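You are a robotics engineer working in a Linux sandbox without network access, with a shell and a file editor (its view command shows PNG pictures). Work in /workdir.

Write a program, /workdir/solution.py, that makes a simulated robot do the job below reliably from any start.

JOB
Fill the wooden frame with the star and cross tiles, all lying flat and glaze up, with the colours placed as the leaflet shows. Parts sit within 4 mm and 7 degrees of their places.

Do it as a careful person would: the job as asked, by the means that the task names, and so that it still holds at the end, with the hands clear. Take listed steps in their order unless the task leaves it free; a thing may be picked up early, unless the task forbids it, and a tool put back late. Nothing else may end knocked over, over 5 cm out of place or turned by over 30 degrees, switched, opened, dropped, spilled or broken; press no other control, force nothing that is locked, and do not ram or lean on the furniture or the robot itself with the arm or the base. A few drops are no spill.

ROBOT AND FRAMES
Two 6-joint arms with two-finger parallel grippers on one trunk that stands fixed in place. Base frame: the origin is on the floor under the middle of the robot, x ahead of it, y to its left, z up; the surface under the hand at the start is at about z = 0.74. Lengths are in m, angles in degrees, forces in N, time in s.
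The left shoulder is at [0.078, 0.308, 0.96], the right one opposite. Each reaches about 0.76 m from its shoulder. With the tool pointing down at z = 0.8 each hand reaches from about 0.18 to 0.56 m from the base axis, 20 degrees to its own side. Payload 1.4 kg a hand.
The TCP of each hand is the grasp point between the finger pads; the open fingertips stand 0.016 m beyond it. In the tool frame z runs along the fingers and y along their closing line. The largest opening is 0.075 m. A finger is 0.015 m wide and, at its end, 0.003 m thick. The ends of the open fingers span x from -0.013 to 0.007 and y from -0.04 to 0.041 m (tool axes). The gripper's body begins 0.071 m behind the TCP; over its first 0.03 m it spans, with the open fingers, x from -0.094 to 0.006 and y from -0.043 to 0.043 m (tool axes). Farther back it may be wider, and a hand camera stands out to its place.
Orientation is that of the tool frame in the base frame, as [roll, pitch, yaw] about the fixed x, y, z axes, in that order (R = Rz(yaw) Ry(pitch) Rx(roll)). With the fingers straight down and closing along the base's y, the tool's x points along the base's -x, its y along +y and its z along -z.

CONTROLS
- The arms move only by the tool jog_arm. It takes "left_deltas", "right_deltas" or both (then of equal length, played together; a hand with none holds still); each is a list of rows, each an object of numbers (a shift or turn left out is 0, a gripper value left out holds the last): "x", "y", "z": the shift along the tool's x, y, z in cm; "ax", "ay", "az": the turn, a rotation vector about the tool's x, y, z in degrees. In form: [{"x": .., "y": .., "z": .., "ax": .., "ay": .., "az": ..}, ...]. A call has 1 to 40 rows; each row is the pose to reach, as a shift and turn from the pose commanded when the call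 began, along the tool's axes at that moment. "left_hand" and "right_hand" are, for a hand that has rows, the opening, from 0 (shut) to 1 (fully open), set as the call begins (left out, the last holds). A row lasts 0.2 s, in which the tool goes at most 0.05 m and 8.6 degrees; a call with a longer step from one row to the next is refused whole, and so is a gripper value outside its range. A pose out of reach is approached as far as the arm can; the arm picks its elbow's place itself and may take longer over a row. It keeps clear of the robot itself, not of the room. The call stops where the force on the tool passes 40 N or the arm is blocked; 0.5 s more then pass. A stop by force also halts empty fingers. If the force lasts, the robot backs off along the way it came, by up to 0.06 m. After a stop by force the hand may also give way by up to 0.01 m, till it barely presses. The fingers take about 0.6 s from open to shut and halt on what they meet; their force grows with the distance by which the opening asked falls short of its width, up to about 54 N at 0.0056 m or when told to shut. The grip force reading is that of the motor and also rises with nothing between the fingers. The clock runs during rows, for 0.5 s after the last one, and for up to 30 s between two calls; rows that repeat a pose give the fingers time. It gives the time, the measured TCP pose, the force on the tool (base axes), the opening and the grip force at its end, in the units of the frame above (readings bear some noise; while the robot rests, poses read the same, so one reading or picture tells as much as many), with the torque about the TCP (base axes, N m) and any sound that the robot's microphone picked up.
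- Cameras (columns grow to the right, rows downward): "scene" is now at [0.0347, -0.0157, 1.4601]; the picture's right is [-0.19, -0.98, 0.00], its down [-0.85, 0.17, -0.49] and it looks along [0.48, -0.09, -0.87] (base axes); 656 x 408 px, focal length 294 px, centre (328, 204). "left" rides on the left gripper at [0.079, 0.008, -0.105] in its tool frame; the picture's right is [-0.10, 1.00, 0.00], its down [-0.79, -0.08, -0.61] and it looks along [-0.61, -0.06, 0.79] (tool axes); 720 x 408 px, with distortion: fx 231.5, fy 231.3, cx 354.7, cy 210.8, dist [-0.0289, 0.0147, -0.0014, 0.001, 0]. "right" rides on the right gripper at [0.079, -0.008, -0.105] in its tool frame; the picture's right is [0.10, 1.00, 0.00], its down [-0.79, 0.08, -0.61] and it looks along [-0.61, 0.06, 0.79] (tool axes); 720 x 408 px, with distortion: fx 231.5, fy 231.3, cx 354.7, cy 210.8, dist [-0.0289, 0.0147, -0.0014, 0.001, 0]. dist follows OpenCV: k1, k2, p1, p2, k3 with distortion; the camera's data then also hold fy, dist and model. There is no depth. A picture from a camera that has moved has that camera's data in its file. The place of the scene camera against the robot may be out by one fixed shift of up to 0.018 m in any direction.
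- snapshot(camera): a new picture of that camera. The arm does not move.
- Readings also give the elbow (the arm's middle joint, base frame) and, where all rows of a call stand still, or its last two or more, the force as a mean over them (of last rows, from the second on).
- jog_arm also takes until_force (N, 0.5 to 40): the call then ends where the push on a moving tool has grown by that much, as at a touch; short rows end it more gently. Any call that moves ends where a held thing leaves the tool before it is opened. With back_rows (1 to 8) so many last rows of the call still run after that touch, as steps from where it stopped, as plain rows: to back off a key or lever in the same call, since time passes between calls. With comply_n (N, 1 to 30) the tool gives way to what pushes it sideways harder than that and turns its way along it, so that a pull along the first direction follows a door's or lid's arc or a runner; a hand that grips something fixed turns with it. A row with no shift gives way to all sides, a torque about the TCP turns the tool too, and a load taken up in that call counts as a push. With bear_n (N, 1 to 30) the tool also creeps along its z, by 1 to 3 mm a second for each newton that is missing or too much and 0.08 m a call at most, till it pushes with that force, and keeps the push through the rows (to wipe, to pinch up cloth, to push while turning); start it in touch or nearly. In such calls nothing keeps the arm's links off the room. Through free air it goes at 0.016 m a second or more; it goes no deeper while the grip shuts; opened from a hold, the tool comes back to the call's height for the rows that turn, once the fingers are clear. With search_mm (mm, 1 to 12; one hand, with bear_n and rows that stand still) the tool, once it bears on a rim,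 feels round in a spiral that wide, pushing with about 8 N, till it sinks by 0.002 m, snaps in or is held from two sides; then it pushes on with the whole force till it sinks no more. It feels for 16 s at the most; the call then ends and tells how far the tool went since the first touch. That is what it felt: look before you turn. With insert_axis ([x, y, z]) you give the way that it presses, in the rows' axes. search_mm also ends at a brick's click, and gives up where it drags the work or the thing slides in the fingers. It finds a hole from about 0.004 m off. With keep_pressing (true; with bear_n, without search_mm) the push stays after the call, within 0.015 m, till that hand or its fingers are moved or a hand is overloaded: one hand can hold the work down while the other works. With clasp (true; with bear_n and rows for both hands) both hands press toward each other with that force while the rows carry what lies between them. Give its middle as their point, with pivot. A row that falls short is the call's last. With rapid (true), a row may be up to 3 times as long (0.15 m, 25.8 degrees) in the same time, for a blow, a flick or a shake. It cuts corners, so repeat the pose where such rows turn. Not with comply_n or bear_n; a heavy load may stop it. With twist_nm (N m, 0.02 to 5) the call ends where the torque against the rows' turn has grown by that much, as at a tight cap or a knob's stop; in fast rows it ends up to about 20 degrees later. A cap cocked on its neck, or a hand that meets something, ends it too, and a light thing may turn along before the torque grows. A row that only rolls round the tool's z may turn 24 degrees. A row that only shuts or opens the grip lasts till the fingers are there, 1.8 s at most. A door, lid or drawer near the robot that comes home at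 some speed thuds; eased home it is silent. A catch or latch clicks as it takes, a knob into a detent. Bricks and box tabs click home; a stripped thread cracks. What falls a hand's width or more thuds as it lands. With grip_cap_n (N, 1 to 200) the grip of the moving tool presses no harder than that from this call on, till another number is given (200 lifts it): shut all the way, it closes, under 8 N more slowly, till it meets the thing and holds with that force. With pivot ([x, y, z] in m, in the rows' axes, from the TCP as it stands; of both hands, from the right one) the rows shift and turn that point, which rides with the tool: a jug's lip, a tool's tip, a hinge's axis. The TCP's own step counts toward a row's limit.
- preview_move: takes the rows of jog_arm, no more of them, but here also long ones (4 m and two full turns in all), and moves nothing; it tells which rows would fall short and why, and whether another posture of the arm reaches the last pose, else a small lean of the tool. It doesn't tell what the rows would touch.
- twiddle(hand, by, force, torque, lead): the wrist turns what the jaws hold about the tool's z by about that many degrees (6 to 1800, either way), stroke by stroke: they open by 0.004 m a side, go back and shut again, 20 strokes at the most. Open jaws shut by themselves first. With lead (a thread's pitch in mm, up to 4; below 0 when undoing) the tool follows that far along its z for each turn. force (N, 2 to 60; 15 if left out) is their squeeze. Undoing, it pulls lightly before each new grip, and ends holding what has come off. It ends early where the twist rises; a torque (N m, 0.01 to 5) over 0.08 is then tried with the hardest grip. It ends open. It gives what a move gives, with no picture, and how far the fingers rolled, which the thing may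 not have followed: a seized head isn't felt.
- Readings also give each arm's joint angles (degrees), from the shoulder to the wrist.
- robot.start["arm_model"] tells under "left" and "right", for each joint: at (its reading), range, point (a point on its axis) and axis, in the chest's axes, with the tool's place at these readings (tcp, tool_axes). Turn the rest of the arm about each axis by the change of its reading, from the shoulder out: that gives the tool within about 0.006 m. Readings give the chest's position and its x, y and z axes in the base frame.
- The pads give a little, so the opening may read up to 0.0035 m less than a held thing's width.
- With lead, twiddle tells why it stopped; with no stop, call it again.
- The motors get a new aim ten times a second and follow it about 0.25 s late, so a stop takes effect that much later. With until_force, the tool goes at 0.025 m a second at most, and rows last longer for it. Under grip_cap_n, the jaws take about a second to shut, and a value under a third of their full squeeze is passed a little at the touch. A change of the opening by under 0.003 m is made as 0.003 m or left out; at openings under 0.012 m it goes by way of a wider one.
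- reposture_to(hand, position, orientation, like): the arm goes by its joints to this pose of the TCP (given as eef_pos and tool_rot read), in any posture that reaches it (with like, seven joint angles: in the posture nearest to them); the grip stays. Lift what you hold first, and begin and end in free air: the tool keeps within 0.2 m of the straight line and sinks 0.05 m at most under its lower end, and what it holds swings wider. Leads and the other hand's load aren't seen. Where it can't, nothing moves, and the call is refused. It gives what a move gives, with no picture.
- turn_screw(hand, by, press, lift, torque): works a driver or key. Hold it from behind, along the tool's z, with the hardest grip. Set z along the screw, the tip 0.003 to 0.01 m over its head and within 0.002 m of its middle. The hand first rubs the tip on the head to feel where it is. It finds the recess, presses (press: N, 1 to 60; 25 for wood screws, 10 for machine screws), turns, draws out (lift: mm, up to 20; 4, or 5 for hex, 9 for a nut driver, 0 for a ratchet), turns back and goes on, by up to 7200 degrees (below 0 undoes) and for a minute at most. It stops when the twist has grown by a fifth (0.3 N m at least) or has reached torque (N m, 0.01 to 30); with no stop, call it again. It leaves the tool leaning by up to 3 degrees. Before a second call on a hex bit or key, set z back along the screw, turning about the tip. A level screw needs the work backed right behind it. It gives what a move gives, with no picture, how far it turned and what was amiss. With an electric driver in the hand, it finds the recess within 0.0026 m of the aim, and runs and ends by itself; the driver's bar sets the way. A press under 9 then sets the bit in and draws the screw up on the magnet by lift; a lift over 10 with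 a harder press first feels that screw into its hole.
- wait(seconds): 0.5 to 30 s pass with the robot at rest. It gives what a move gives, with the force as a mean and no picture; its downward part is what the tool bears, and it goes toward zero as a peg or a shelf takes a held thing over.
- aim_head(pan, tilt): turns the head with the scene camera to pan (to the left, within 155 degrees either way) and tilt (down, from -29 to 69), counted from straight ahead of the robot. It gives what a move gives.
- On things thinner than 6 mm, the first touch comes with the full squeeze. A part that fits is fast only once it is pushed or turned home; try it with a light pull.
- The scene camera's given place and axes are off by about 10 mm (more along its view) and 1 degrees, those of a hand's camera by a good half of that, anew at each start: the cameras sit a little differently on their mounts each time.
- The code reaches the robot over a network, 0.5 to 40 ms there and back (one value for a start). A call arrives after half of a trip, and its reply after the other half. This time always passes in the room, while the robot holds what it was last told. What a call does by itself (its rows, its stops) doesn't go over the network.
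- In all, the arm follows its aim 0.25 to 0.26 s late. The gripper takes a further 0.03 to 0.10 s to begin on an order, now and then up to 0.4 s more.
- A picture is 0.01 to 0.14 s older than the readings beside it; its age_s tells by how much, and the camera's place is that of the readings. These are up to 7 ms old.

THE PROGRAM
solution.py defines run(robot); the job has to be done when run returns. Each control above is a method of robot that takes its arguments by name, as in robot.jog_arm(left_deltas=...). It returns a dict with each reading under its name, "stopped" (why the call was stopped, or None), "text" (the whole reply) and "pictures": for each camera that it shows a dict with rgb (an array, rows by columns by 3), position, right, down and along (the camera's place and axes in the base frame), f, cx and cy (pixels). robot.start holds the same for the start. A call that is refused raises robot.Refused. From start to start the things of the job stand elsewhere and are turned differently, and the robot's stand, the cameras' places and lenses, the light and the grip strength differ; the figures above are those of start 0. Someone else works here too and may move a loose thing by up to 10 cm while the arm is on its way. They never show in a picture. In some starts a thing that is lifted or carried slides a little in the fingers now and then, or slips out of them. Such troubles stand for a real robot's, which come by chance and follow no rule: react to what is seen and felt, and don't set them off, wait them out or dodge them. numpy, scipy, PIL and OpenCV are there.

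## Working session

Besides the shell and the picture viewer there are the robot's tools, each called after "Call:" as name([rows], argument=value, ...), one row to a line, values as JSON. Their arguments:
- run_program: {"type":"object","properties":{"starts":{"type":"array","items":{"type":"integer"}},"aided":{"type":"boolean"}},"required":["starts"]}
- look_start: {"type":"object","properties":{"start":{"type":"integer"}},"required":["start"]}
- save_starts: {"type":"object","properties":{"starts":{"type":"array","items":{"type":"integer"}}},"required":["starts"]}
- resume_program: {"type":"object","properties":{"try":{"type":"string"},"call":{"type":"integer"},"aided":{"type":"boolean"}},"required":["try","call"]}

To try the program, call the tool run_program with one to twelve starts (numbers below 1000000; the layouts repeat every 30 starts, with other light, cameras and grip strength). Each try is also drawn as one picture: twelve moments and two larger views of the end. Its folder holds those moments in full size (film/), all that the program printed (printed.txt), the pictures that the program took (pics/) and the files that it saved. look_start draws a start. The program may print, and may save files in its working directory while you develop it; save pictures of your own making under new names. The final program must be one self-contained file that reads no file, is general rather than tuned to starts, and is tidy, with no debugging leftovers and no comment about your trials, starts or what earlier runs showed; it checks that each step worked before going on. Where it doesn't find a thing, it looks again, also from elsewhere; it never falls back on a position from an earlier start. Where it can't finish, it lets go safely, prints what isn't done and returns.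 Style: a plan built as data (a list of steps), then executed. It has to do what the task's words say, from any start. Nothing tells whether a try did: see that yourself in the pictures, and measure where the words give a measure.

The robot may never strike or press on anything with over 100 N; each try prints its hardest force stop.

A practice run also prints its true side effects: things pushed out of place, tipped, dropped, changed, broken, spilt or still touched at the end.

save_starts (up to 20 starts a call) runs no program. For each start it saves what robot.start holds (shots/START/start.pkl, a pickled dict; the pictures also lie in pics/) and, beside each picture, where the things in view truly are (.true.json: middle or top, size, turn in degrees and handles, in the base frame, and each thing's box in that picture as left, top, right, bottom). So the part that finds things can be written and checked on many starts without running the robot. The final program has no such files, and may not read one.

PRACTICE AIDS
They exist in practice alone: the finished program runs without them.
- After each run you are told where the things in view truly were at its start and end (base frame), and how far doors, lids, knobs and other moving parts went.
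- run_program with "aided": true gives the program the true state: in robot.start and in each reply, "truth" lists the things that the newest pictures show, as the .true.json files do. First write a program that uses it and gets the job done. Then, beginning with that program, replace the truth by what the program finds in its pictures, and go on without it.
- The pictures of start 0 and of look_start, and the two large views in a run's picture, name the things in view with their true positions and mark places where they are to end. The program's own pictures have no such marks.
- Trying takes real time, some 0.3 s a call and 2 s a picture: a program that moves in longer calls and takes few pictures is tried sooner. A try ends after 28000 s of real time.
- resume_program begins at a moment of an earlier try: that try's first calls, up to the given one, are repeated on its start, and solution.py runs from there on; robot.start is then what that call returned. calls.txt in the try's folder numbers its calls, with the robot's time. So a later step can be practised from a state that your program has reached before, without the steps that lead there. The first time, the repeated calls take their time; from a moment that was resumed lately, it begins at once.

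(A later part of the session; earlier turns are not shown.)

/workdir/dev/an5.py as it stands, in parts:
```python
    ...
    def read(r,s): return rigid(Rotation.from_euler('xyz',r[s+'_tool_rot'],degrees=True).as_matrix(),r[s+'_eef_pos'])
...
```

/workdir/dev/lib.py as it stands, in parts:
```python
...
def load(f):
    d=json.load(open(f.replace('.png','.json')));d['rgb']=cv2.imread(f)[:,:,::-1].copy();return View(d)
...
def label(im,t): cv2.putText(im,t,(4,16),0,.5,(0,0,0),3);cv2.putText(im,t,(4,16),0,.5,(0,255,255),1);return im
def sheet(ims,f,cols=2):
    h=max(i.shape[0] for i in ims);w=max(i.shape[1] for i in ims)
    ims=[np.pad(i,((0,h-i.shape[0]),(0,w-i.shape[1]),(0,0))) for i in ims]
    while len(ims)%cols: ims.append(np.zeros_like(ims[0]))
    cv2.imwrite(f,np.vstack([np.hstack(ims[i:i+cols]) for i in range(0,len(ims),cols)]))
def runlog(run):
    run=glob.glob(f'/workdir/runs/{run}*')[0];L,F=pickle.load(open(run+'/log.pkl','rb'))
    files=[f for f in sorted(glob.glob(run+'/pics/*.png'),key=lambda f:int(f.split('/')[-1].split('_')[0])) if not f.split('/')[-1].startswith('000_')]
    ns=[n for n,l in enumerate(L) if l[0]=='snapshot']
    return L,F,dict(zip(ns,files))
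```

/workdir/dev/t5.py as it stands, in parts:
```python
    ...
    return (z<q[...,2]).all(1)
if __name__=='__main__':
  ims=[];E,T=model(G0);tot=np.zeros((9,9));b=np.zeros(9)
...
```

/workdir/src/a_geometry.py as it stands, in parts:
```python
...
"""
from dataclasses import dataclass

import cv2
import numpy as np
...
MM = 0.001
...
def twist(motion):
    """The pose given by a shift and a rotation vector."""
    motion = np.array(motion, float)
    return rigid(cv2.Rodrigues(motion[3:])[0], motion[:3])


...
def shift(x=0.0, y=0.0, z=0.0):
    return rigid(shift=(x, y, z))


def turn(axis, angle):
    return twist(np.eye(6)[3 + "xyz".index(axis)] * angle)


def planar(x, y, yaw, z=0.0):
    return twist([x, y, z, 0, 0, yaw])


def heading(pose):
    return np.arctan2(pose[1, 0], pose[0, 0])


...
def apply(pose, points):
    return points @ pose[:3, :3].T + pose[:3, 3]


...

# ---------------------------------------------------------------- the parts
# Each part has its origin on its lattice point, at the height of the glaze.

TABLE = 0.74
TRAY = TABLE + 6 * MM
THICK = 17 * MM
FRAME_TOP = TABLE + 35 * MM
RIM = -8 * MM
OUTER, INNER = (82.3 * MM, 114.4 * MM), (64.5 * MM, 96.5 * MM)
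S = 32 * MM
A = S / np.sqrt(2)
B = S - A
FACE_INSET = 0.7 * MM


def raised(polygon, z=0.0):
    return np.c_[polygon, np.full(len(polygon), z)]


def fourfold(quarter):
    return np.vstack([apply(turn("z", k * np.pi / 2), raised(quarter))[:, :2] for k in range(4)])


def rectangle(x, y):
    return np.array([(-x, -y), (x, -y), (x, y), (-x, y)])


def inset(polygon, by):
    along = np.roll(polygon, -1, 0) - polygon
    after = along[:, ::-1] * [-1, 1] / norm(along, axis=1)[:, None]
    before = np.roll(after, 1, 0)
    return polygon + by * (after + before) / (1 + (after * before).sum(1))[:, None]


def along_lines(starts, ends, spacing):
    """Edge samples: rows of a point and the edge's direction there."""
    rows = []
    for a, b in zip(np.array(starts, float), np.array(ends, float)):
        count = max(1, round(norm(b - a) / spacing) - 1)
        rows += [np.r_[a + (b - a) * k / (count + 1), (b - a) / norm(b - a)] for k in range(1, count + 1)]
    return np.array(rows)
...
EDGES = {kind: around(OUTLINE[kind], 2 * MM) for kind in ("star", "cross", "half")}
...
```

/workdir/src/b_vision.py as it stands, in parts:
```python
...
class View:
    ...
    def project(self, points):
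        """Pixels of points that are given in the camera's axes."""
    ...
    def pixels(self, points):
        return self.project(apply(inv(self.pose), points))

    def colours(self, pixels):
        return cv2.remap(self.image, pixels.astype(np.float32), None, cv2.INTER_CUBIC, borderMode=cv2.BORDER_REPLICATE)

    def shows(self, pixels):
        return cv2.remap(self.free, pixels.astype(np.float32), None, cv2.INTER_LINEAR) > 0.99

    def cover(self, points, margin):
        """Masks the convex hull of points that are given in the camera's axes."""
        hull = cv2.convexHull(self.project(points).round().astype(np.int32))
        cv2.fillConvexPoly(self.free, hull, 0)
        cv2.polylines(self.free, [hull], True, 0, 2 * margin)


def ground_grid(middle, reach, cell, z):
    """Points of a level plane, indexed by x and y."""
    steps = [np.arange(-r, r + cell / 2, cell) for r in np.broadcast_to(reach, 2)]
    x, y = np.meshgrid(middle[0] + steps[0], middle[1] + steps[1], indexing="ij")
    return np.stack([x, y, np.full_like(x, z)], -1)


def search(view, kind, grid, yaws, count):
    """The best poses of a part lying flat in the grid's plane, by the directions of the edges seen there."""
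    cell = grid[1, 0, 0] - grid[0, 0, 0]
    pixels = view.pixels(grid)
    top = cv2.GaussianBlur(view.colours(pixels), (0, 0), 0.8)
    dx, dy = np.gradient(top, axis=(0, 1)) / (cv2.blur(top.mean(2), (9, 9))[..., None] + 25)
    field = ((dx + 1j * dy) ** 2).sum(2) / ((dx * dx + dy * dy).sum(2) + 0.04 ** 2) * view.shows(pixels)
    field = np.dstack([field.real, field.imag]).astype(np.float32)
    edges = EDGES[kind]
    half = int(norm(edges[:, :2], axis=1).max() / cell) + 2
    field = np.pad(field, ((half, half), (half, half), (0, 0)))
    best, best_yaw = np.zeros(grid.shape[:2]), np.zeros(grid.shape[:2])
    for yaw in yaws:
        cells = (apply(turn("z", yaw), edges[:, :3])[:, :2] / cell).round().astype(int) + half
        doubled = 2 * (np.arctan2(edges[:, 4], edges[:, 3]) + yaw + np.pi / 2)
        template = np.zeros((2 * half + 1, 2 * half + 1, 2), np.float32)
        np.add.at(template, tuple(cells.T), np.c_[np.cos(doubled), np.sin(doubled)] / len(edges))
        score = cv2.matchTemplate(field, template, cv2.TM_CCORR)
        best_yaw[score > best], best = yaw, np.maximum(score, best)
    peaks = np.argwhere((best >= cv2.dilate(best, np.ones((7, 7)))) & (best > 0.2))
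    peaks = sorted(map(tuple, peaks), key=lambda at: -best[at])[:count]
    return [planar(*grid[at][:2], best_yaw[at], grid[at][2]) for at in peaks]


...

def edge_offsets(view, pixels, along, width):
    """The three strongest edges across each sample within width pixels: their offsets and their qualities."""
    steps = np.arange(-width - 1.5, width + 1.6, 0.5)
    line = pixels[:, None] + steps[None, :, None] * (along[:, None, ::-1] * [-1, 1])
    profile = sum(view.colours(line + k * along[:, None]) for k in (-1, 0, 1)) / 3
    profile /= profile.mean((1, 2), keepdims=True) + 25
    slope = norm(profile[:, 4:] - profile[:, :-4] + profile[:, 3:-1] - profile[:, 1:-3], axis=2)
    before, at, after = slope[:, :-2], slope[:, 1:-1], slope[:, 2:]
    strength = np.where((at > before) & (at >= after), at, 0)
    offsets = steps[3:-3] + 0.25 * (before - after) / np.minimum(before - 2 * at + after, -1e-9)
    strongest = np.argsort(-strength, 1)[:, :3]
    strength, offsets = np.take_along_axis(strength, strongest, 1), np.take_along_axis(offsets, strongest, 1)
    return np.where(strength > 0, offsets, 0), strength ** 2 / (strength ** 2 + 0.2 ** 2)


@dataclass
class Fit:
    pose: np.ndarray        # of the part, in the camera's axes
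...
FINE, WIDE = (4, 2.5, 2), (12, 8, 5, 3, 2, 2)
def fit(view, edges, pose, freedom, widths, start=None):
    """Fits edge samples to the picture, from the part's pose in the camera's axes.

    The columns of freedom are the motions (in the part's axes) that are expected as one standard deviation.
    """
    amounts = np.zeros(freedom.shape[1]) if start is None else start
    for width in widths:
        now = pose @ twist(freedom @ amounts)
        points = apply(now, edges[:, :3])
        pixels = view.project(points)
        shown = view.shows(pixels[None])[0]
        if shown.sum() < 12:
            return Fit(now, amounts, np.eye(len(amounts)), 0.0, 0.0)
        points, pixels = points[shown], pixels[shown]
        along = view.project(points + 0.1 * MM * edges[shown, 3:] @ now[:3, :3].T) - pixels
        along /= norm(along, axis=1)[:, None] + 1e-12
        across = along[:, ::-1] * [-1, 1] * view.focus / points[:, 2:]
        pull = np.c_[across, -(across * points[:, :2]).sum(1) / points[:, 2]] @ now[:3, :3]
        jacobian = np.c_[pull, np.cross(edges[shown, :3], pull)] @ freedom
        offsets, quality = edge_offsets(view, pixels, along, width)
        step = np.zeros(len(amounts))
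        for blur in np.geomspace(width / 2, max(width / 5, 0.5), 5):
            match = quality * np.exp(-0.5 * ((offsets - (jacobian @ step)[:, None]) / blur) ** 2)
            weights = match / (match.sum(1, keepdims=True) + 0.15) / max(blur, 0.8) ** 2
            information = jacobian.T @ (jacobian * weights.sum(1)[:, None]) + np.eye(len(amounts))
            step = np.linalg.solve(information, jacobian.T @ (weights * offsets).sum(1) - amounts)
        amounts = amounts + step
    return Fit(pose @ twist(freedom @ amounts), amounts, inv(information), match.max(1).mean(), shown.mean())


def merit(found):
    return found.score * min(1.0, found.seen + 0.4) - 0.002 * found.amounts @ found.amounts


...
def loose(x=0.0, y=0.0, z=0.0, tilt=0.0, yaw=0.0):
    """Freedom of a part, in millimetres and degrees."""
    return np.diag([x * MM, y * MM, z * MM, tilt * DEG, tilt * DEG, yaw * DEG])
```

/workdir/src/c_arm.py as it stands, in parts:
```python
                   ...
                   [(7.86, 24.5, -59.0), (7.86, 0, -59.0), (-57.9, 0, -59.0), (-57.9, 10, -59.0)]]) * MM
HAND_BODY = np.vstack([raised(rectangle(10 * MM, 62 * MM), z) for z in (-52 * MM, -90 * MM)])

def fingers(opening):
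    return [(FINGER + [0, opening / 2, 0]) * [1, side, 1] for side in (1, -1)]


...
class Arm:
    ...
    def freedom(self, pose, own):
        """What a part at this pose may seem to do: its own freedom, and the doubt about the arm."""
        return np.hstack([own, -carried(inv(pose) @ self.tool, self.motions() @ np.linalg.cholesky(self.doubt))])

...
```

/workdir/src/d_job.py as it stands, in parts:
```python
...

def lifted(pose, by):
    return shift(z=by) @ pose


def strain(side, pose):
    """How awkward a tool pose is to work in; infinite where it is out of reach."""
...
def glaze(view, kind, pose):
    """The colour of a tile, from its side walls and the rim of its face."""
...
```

View /workdir/dev/a.png

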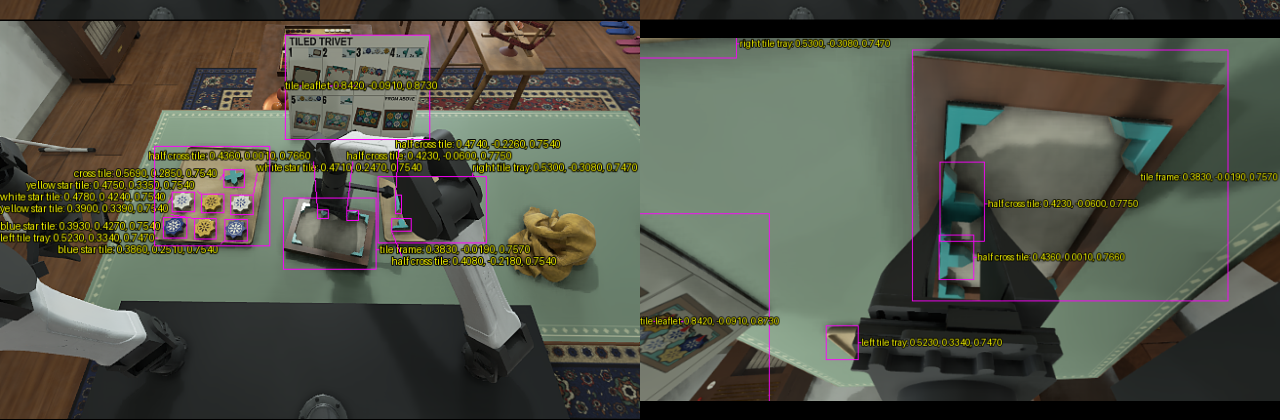

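```bash
cd /workdir; cat > dev/t9.py <<'E'
exec(open('/workdir/dev/lib.py').read())
ims=[]
for s in range(30):
    v=load(f'shots/{s}/pics/000_scene.png');g=ground_grid((.45,0),(.33,.5),.004,TABLE)
    im=v.colours(v.pixels(g))*v.shows(v.pixels(g))[...,None];im=np.clip(im[::-1,::-1,::-1],0,255).astype(np.uint8).copy()
    for y in (-.3,.3): cv2.circle(im,(int((.5-y)/.004),int((.78-.06)/.004)),int(.49/.004),(0,0,255),1)
    ims.append(label(im,str(s)))
sheet(ims,'dev/a.png',6)
E
python3 dev/t9.py
```

```text
(no output)
```

View /workdir/dev/a.png

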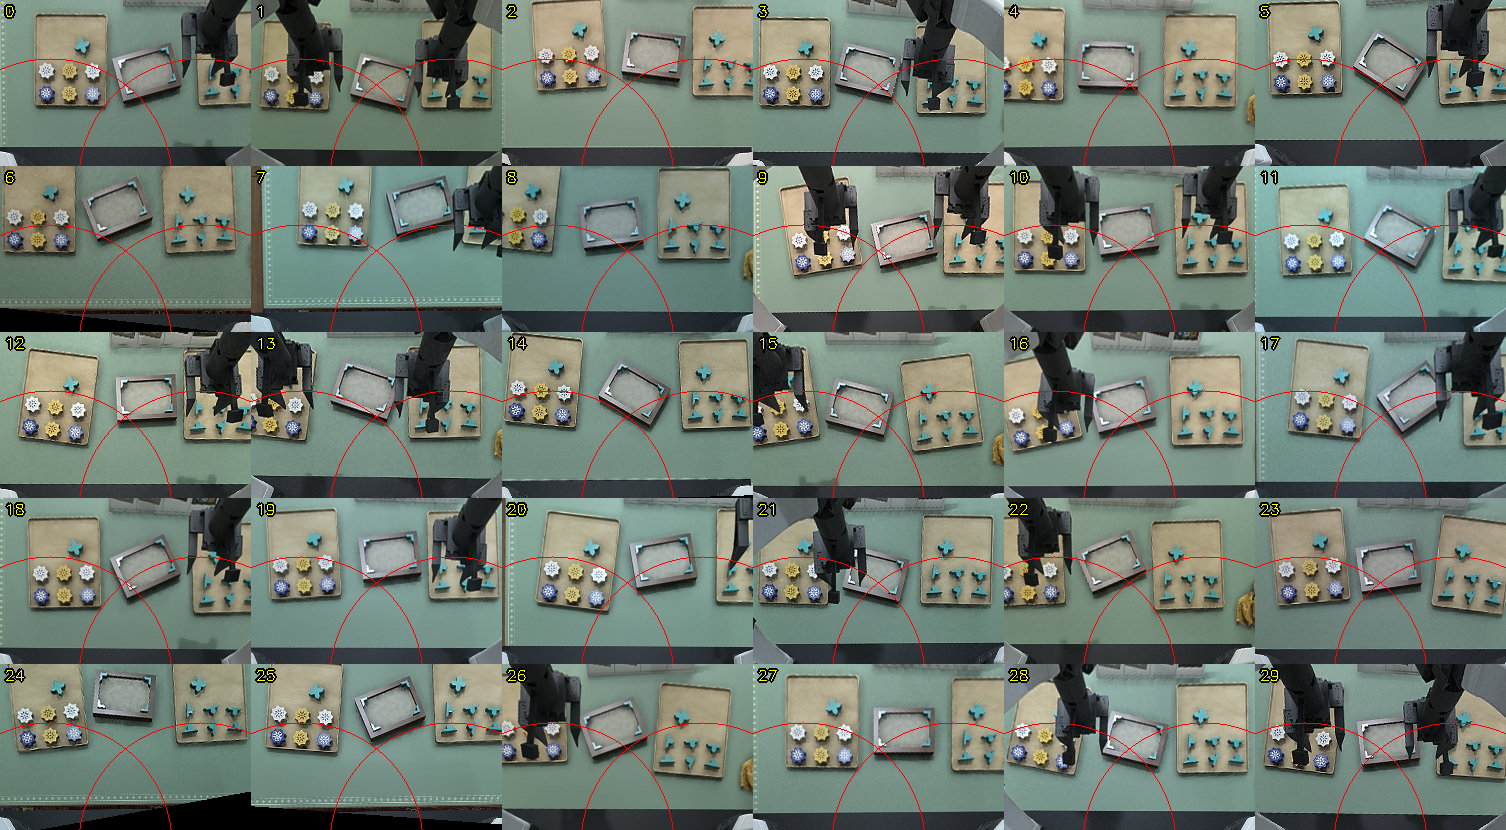

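```bash
cd /workdir; cp -r src dev/src_v1; python3 - <<'E'
import re
p='src/a_geometry.py';s=open(p).read()
s=s.replace("from dataclasses import dataclass\n","from dataclasses import dataclass\nfrom functools import cache\n")
s=s[:s.index('# ---------------------------------------------------------------- the parts')]
s=s.replace('''def heading(pose):''','''def lifted(pose, by):
    return shift(z=by) @ pose


def heading(pose):''')
s+='''# ---------------------------------------------------------------- the parts
# Each part has its origin on its lattice point, at the height of the glaze.

TABLE = 0.74
TRAY = TABLE + 6 * MM
FRAME_TOP = TABLE + 35 * MM
THICK, GLAZED = 17 * MM, 11.3 * MM      # a tile's height, and that of its sides above the bevelled foot
RIM = -8 * MM
OUTER, INNER = (82.4 * MM, 114.4 * MM), (64.4 * MM, 96.6 * MM)
S = 32.1 * MM                           # half the pitch of the pattern
A = S / np.sqrt(2)
B = S - A

# How each material's hue differs from that of what lies about it.
TINT = {"wood": (0.8, -0.55, -0.25), "teal": (-0.82, 0.41, 0.41), "yellow": (0.45, 0.35, -0.8),
        "blue": (-0.55, -0.25, 0.8), "white": (0, 0, 0)}


def raised(polygon, z=0.0):
    return np.c_[polygon, np.full(len(polygon), z)]


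def fourfold(quarter):
    return np.vstack([apply(turn("z", k * np.pi / 2), raised(quarter))[:, :2] for k in range(4)])


def rectangle(x, y):
    return np.array([(-x, -y), (x, -y), (x, y), (-x, y)])


def inset(polygon, by):
    along = np.roll(polygon, -1, 0) - polygon
    after = along[:, ::-1] * [-1, 1] / norm(along, axis=1)[:, None]
    before = np.roll(after, 1, 0)
    return polygon + by * (after + before) / (1 + (after * before).sum(1))[:, None]


def along_lines(starts, ends, spacing, marks=(0, 0, 0, 0)):
    """Edge samples: rows of a point, the edge's direction, the tint on its left, and whether it is a mere crease."""
    rows = []
    for a, b in zip(np.array(starts, float), np.array(ends, float)):
        count = max(1, round(norm(b - a) / spacing) - 1)
        rows += [np.r_[a + (b - a) * k / (count + 1), (b - a) / norm(b - a), marks] for k in range(1, count + 1)]
    return np.array(rows)


def around(corners, spacing, marks=(0, 0, 0, 0)):
    return along_lines(corners, np.roll(corners, -1, 0), spacing, marks)


OUTLINE = {kind: raised(inset(np.array(polygon), 0.5 * MM)) for kind, polygon in {
    "star": fourfold([(S, 0), (A, B), (A, A), (B, A)]),
    "cross": fourfold([(S, 0), (A, B), (B, B), (B, A)]),
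    "half": [(0, S), (0, -S), (B, -A), (B, -B), (A, -B), (S, 0), (A, B), (B, B), (B, A)],
    "corner": [(0, 0), (S, 0), (A, B), (B, B), (B, A), (0, S)],
}.items()}
SYMMETRY = {"star": np.pi / 4, "cross": np.pi / 2, "half": 2 * np.pi, "frame": np.pi}


@dataclass
class Prism:
    outline: np.ndarray     # of its top: anticlockwise, or clockwise for a hollow
    depth: float
    colour: str
    spacing: float          # of its edge samples


class Shape:
    """Upright prisms, as edge samples and as a map of heights."""
    CELL = 0.5 * MM

    def __init__(self, prisms):
        corners = np.vstack([prism.outline[:, :2] for prism in prisms])
        self.origin = corners.min(0) - 2 * MM
        self.map = np.full(((corners.max(0) - self.origin) / self.CELL + 4).astype(int)[::-1], -1, np.float32)
        samples = []
        for prism in prisms:
            cells = ((prism.outline[:, :2] - self.origin) / self.CELL * 16).round().astype(np.int32)
            hollow = cv2.contourArea(cells, oriented=True) < 0
            cv2.fillPoly(self.map, [cells], prism.outline[:, 2].max() - hollow * prism.depth, shift=4)
            samples += [around(prism.outline, prism.spacing, (*TINT[prism.colour], 1)),
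                        around(prism.outline - [0, 0, prism.depth], 1.3 * prism.spacing, (*TINT[prism.colour], 0))]
        self.map = cv2.erode(self.map, np.ones((3, 3)))
        self.samples = np.vstack(samples)
        self.top = self.samples[self.samples[:, 9] > 0]

    def heights(self, points):
        cells = ((points[..., :2] - self.origin) / self.CELL).astype(np.float32)
        return cv2.remap(self.map, cells.reshape(len(cells), -1, 2), None, cv2.INTER_NEAREST, borderValue=-1)

    def edges(self, pose):
        """The samples that a camera sees, given the shape's pose in the camera's axes."""
        eye, rows = inv(pose)[:3, 3], self.samples.copy()
        sight = eye - rows[:, :3]
        rays = rows[:, None, :3] + (sight / np.maximum(sight[:, 2:], MM))[:, None] * np.arange(1, 36)[:, None] * MM
        facing = np.cross(rows[:, 3:6], sight)[:, 2] < 0
        shown = (self.heights(rays) < rays[..., 2]).all(1) & (facing | (rows[:, 9] > 0))
        rows[:, 9] *= facing
        return rows[shown]


@dataclass(eq=False)
class Tile:
    kind: str
    colour: str
    pose: np.ndarray

    def prism(self, spacing, base=np.eye(4)):
        return Prism(apply(base @ self.pose, OUTLINE[self.kind]), GLAZED, self.colour, spacing)


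@cache
def tile_shape(kind, colour):
    return Shape([Tile(kind, colour, np.eye(4)).prism(2 * MM)])


def frame_prisms(laid, base=np.eye(4)):
    """The frame with its fixed corner pieces and the tiles that lie in it."""
    corners = [Tile("corner", "teal", planar(x, y, k * np.pi / 2)) for k, (x, y) in enumerate(rectangle(2 * S, 3 * S))]
    return [Prism(apply(base, raised(rectangle(*OUTER), RIM)), FRAME_TOP + RIM - TABLE, "wood", 3 * MM),
            Prism(apply(base, raised(rectangle(*INNER), RIM)[::-1]), THICK + RIM - 0.4 * MM, "wood", 3.5 * MM),
            *(corner.prism(2.5 * MM, base) for corner in corners), *(tile.prism(6 * MM, base) for tile in laid)]


EMPTY_FRAME = Shape(frame_prisms([]))
'''
open(p,'w').write(s)

p='src/b_vision.py';s=open(p).read()
s=s.replace("def search(view, kind, grid, yaws, count):","def search(view, shape, grid, yaws, count):").replace("    edges = EDGES[kind]\n    half","    edges = shape.top\n    half")
a=s.index('def edge_offsets');b=s.index('@dataclass\nclass Fit')
s=s[:a]+'''def saturate(value, half):
    return value ** 2 / (value ** 2 + half ** 2)


def edge_offsets(view, edges, pixels, along, width):
    """The three likeliest edges across each sample within width pixels: their offsets and their qualities."""
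    steps = np.arange(-width - 1.5, width + 1.6, 0.5)
    line = pixels[:, None] + steps[None, :, None] * (along[:, None, ::-1] * [-1, 1])
    profile = np.maximum(sum(view.colours(line + k * along[:, None]) for k in (-1, 0, 1)) / 3, 0) + 10
    slope = norm(profile[:, 4:] - profile[:, :-4] + profile[:, 3:-1] - profile[:, 1:-3], axis=2)
    before, at, after = slope[:, :-2], slope[:, 1:-1], slope[:, 2:]
    offsets = steps[3:-3] + 0.25 * (before - after) / np.minimum(before - 2 * at + after, -1e-9)
    change = np.log(profile[:, :-6] / profile[:, 6:])
    hue, tint, crease = change - change.mean(2, keepdims=True), edges[:, None, 6:9], edges[:, 9:]
    fitting = np.where(crease, 1 - 0.7 * saturate(norm(hue, axis=2), 0.1), saturate(np.maximum((hue * tint).sum(2), 0), 0.04))
    quality = saturate(norm(change, axis=2), 0.12) * np.where(tint.any(2), fitting, 1) * ((at > before) & (at >= after))
    best = np.argsort(-quality, 1)[:, :3]
    quality, offsets = np.take_along_axis(quality, best, 1), np.take_along_axis(offsets, best, 1)
    return np.where(quality > 0, offsets, 0), quality


'''+s[b:]
a=s.index('    amounts = np.zeros(freedom.shape[1]) if start');b=s.index('def merit')
s=s[:a]+'''    amounts = np.zeros(freedom.shape[1]) if start is None else start
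    for width in widths:
        now = pose @ twist(freedom @ amounts)
        points = apply(now, edges[:, :3])
        pixels = view.project(points)
        shown = view.shows(pixels[None])[0]
        used = shown & ((edges[:, 9] == 0) | (width < 5))
        if (shown & (edges[:, 9] == 0)).sum() < 12:
            return Fit(now, amounts, np.eye(len(amounts)), 0.0, 0.0)
        rows, points, pixels = edges[used], points[used], pixels[used]
        along = view.project(points + 0.1 * MM * rows[:, 3:6] @ now[:3, :3].T) - pixels
        along /= norm(along, axis=1)[:, None] + 1e-12
        across = along[:, ::-1] * [-1, 1] * view.focus / points[:, 2:]
        pull = np.c_[across, -(across * points[:, :2]).sum(1) / points[:, 2]] @ now[:3, :3]
        jacobian = np.c_[pull, np.cross(rows[:, :3], pull)] @ freedom
        offsets, quality = edge_offsets(view, rows, pixels, along, width)
        step = np.zeros(len(amounts))
        for blur in np.geomspace(width / 2, max(width / 5, 0.7), 5):
            match = quality * np.exp(-0.5 * ((offsets - (jacobian @ step)[:, None]) / blur) ** 2)
            weights = match / (match.sum(1, keepdims=True) + 0.15) / max(blur, 0.8) ** 2
            information = jacobian.T @ (jacobian * weights.sum(1)[:, None]) + np.eye(len(amounts))
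            step = np.linalg.solve(information, jacobian.T @ (weights * offsets).sum(1) - amounts)
        amounts = amounts + step
    score = np.average(match.max(1), weights=1 - 0.7 * rows[:, 9])
    return Fit(pose @ twist(freedom @ amounts), amounts, inv(information), score, shown.mean())


'''+s[b:]
open(p,'w').write(s)

p='src/c_arm.py';s=open(p).read()
s=s.replace("rectangle(10 * MM, 62 * MM), z) for z in (-52 * MM, -90 * MM)","rectangle(8 * MM, 62 * MM), z) for z in (-61 * MM, -90 * MM)")
open(p,'w').write(s)
E
cat > dev/t3.py <<'E'
os_=__import__('os');os_.environ['PARTS']='abc'
exec(open('/workdir/dev/lib.py').read())
L,F,P=runlog('013')
def masked(n):
    fs=[f for f in F if f[0]==n];v=load(P[n]);_,side,_,_,_,op,cam,tool=fs[-1]
    for finger in fingers(op):
        for part in (finger[:2], finger[1:]): v.cover(apply(inv(cam), part.reshape(-1, 3)), 2)
    v.cover(apply(inv(cam), HAND_BODY), 4)
    return v,fs
if __name__=='__main__':
  for n in sorted({f[0] for f in F}):
    v,fs=masked(n);s=''
    for f in fs:
        sh=Shape(frame_prisms([Tile('half','teal',planar(2*S,S,np.pi))] if n>76 else [])) if f[2]=='frame' else tile_shape(f[2],'teal')
        e=sh.edges(f[3]);fr=loose(4,4,4,1.5,2);t=time.time()
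        r=fit(v,e,f[3],fr,FINE);rs=[fit(v,e,f[3],fr,WIDE,x) for x in np.random.default_rng(0).normal(size=(12,6))]
        d=np.array([norm((x.amounts-r.amounts)[:3]*4) for x in rs]);sc=np.array([x.score for x in rs])
        s+=' | %s %.2f/%.2f/%d %s'%(f[2],r.score,max(sc[d>1.],default=0),(d<1.).sum(),np.round(r.amounts*[4,4,4,1.5,1.5,2],1))
        if f[2]!='frame': o=OUTLINE[f[2]];v.cover(apply(f[3],np.vstack([o,o-[0,0,THICK]])),2)
    if n%3: print(n,s)
E
python3 dev/t3.py
```

```text
31  | frame 0.67/0.00/12 [ 0.1  0.5 -0.8 -0.  -0.3 -0.1]
35  | frame 0.71/0.70/2 [0.1 0.  0.  0.1 0.1 0.2]
38  | frame 0.75/0.33/11 [0.2 0.1 0.  0.1 0.2 0.1]
40  | frame 0.73/0.28/11 [ 0.1  0.1 -0.2 -0.   0.  -0. ]
44  | frame 0.72/0.42/11 [ 0.1  0.4 -0.6  0.  -0.3 -0. ]Traceback (most recent call last):
  File "/workdir/dev/t3.py", line 14, in <module>
    sh=Shape(frame_prisms([Tile('half','teal',planar(2*S,S,np.pi))] if n>76 else [])) if f[2]=='frame' else tile_shape(f[2],'teal')
                                                                                                            ~~~~~~~~~~^^^^^^^^^^^^^
  File "<string>", line 191, in tile_shape
  File "<string>", line 186, in prism
KeyError: 'world'
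```

```bash
cd /workdir; sed -i "s/tile_shape(f\[2\],'teal')/tile_shape('half','teal')/; s/o=OUTLINE\[f\[2\]\]/o=OUTLINE['half']/; s/L,F,P=runlog('013')/L,F,P=runlog('013');F=[f[:2]+('frame',)+f[3:] if f[2]=='world' and f[0] in (59,61,63,65,67,69,71,73,75,77,80,95,97,99,101,103,105) else f for f in F]/" dev/t3.py; python3 dev/t3.py | tail -n +6
```

```text
46  | world 0.66/0.00/12 [-0.  -2.6 -3.6 -0.2  0.4 -0.4]
50  | world 0.65/0.00/12 [ 0.1 -1.6 -2.  -0.  -1.2  0. ]
53  | world 0.62/0.00/12 [ 0.2 -0.5 -0.7  0.5 -0.7 -0.2]
55  | half 0.54/0.00/12 [-0.1  1.7  1.6  1.   0.4 -0.2]
59  | half 0.54/0.20/11 [-0.1  3.4  2.2  0.2 -1.9 -0.3] | frame 0.81/0.00/12 [ 0.  -0.2  0.  -0.   0.   0. ]
61  | half 0.63/0.00/12 [-0.1  0.5  0.2  0.6 -0.5 -0.3] | frame 0.81/0.00/12 [ 0.   0.1 -0.  -0.1  0.1  0. ]
65  | half 0.66/0.32/11 [-0.1  0.6  0.3  0.4 -0.  -0.5] | frame 0.79/0.00/12 [ 0.   0.1 -0.  -0.1  0.1  0. ]
67  | half 0.54/0.55/1 [-0.1 -0.  -0.2  0.3  0.1 -0.4] | frame 0.82/0.00/12 [ 0.   0.1 -0.1 -0.1  0.1  0.1]
71  | half 0.56/0.54/0 [-0.   0.7  0.4  0.6 -0.1 -0.2] | frame 0.82/0.00/12 [ 0.   0.  -0.1 -0.1  0.1  0. ]
73  | half 0.67/0.24/11 [-0.1 -0.2 -0.3  0.4  0.3 -0.4] | frame 0.79/0.00/12 [-0.   0.1 -0.  -0.1  0.   0. ]
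77  | frame 0.75/0.00/12 [ 0.   0.3 -0.  -0.2  0.   0. ]
80  | frame 0.78/0.00/12 [ 0.1  0.1  0.  -0.1  0.1  0.1]
82  | world 0.81/0.00/12 [ 0.  -0.9 -1.4 -0.1  1.2 -0. ]
86  | world 0.82/0.00/12 [ 0.1  0.4 -0.7 -2.2 -0.2 -0.3]
89  | world 0.81/0.00/12 [ 0.1  0.5 -0.6 -2.5 -0.2 -0.3]
91  | half 0.74/0.00/12 [-0.1  2.1  1.4 -2.2  0.5 -0.2]
95  | half 0.72/0.00/12 [-0.   1.1  1.   0.4 -0.6 -0.1] | frame 0.67/0.00/12 [ 0.  -0.   1.2  0.6 -0.7 -0.3]
97  | half 0.75/0.39/11 [-0.1 -0.4 -1.  -0.2 -1.3 -0.5] | frame 0.67/0.00/12 [-0.3 -0.   0.5  0.2 -0.6 -0. ]
101  | half 0.75/0.00/12 [-0.1 -0.1 -0.4  0.8 -0.7 -0.3] | frame 0.70/0.00/12 [-0.3 -0.   0.3  0.1 -0.4 -0. ]
103  | half 0.75/0.00/12 [-0.1 -0.5 -1.1  0.5 -1.1 -0.4] | frame 0.70/0.00/12 [-0.3 -0.   0.2  0.1 -0.4  0. ]
107  | half 0.70/0.00/12 [-0.  -0.1 -0.3  0.9 -0.3 -0.3]
```

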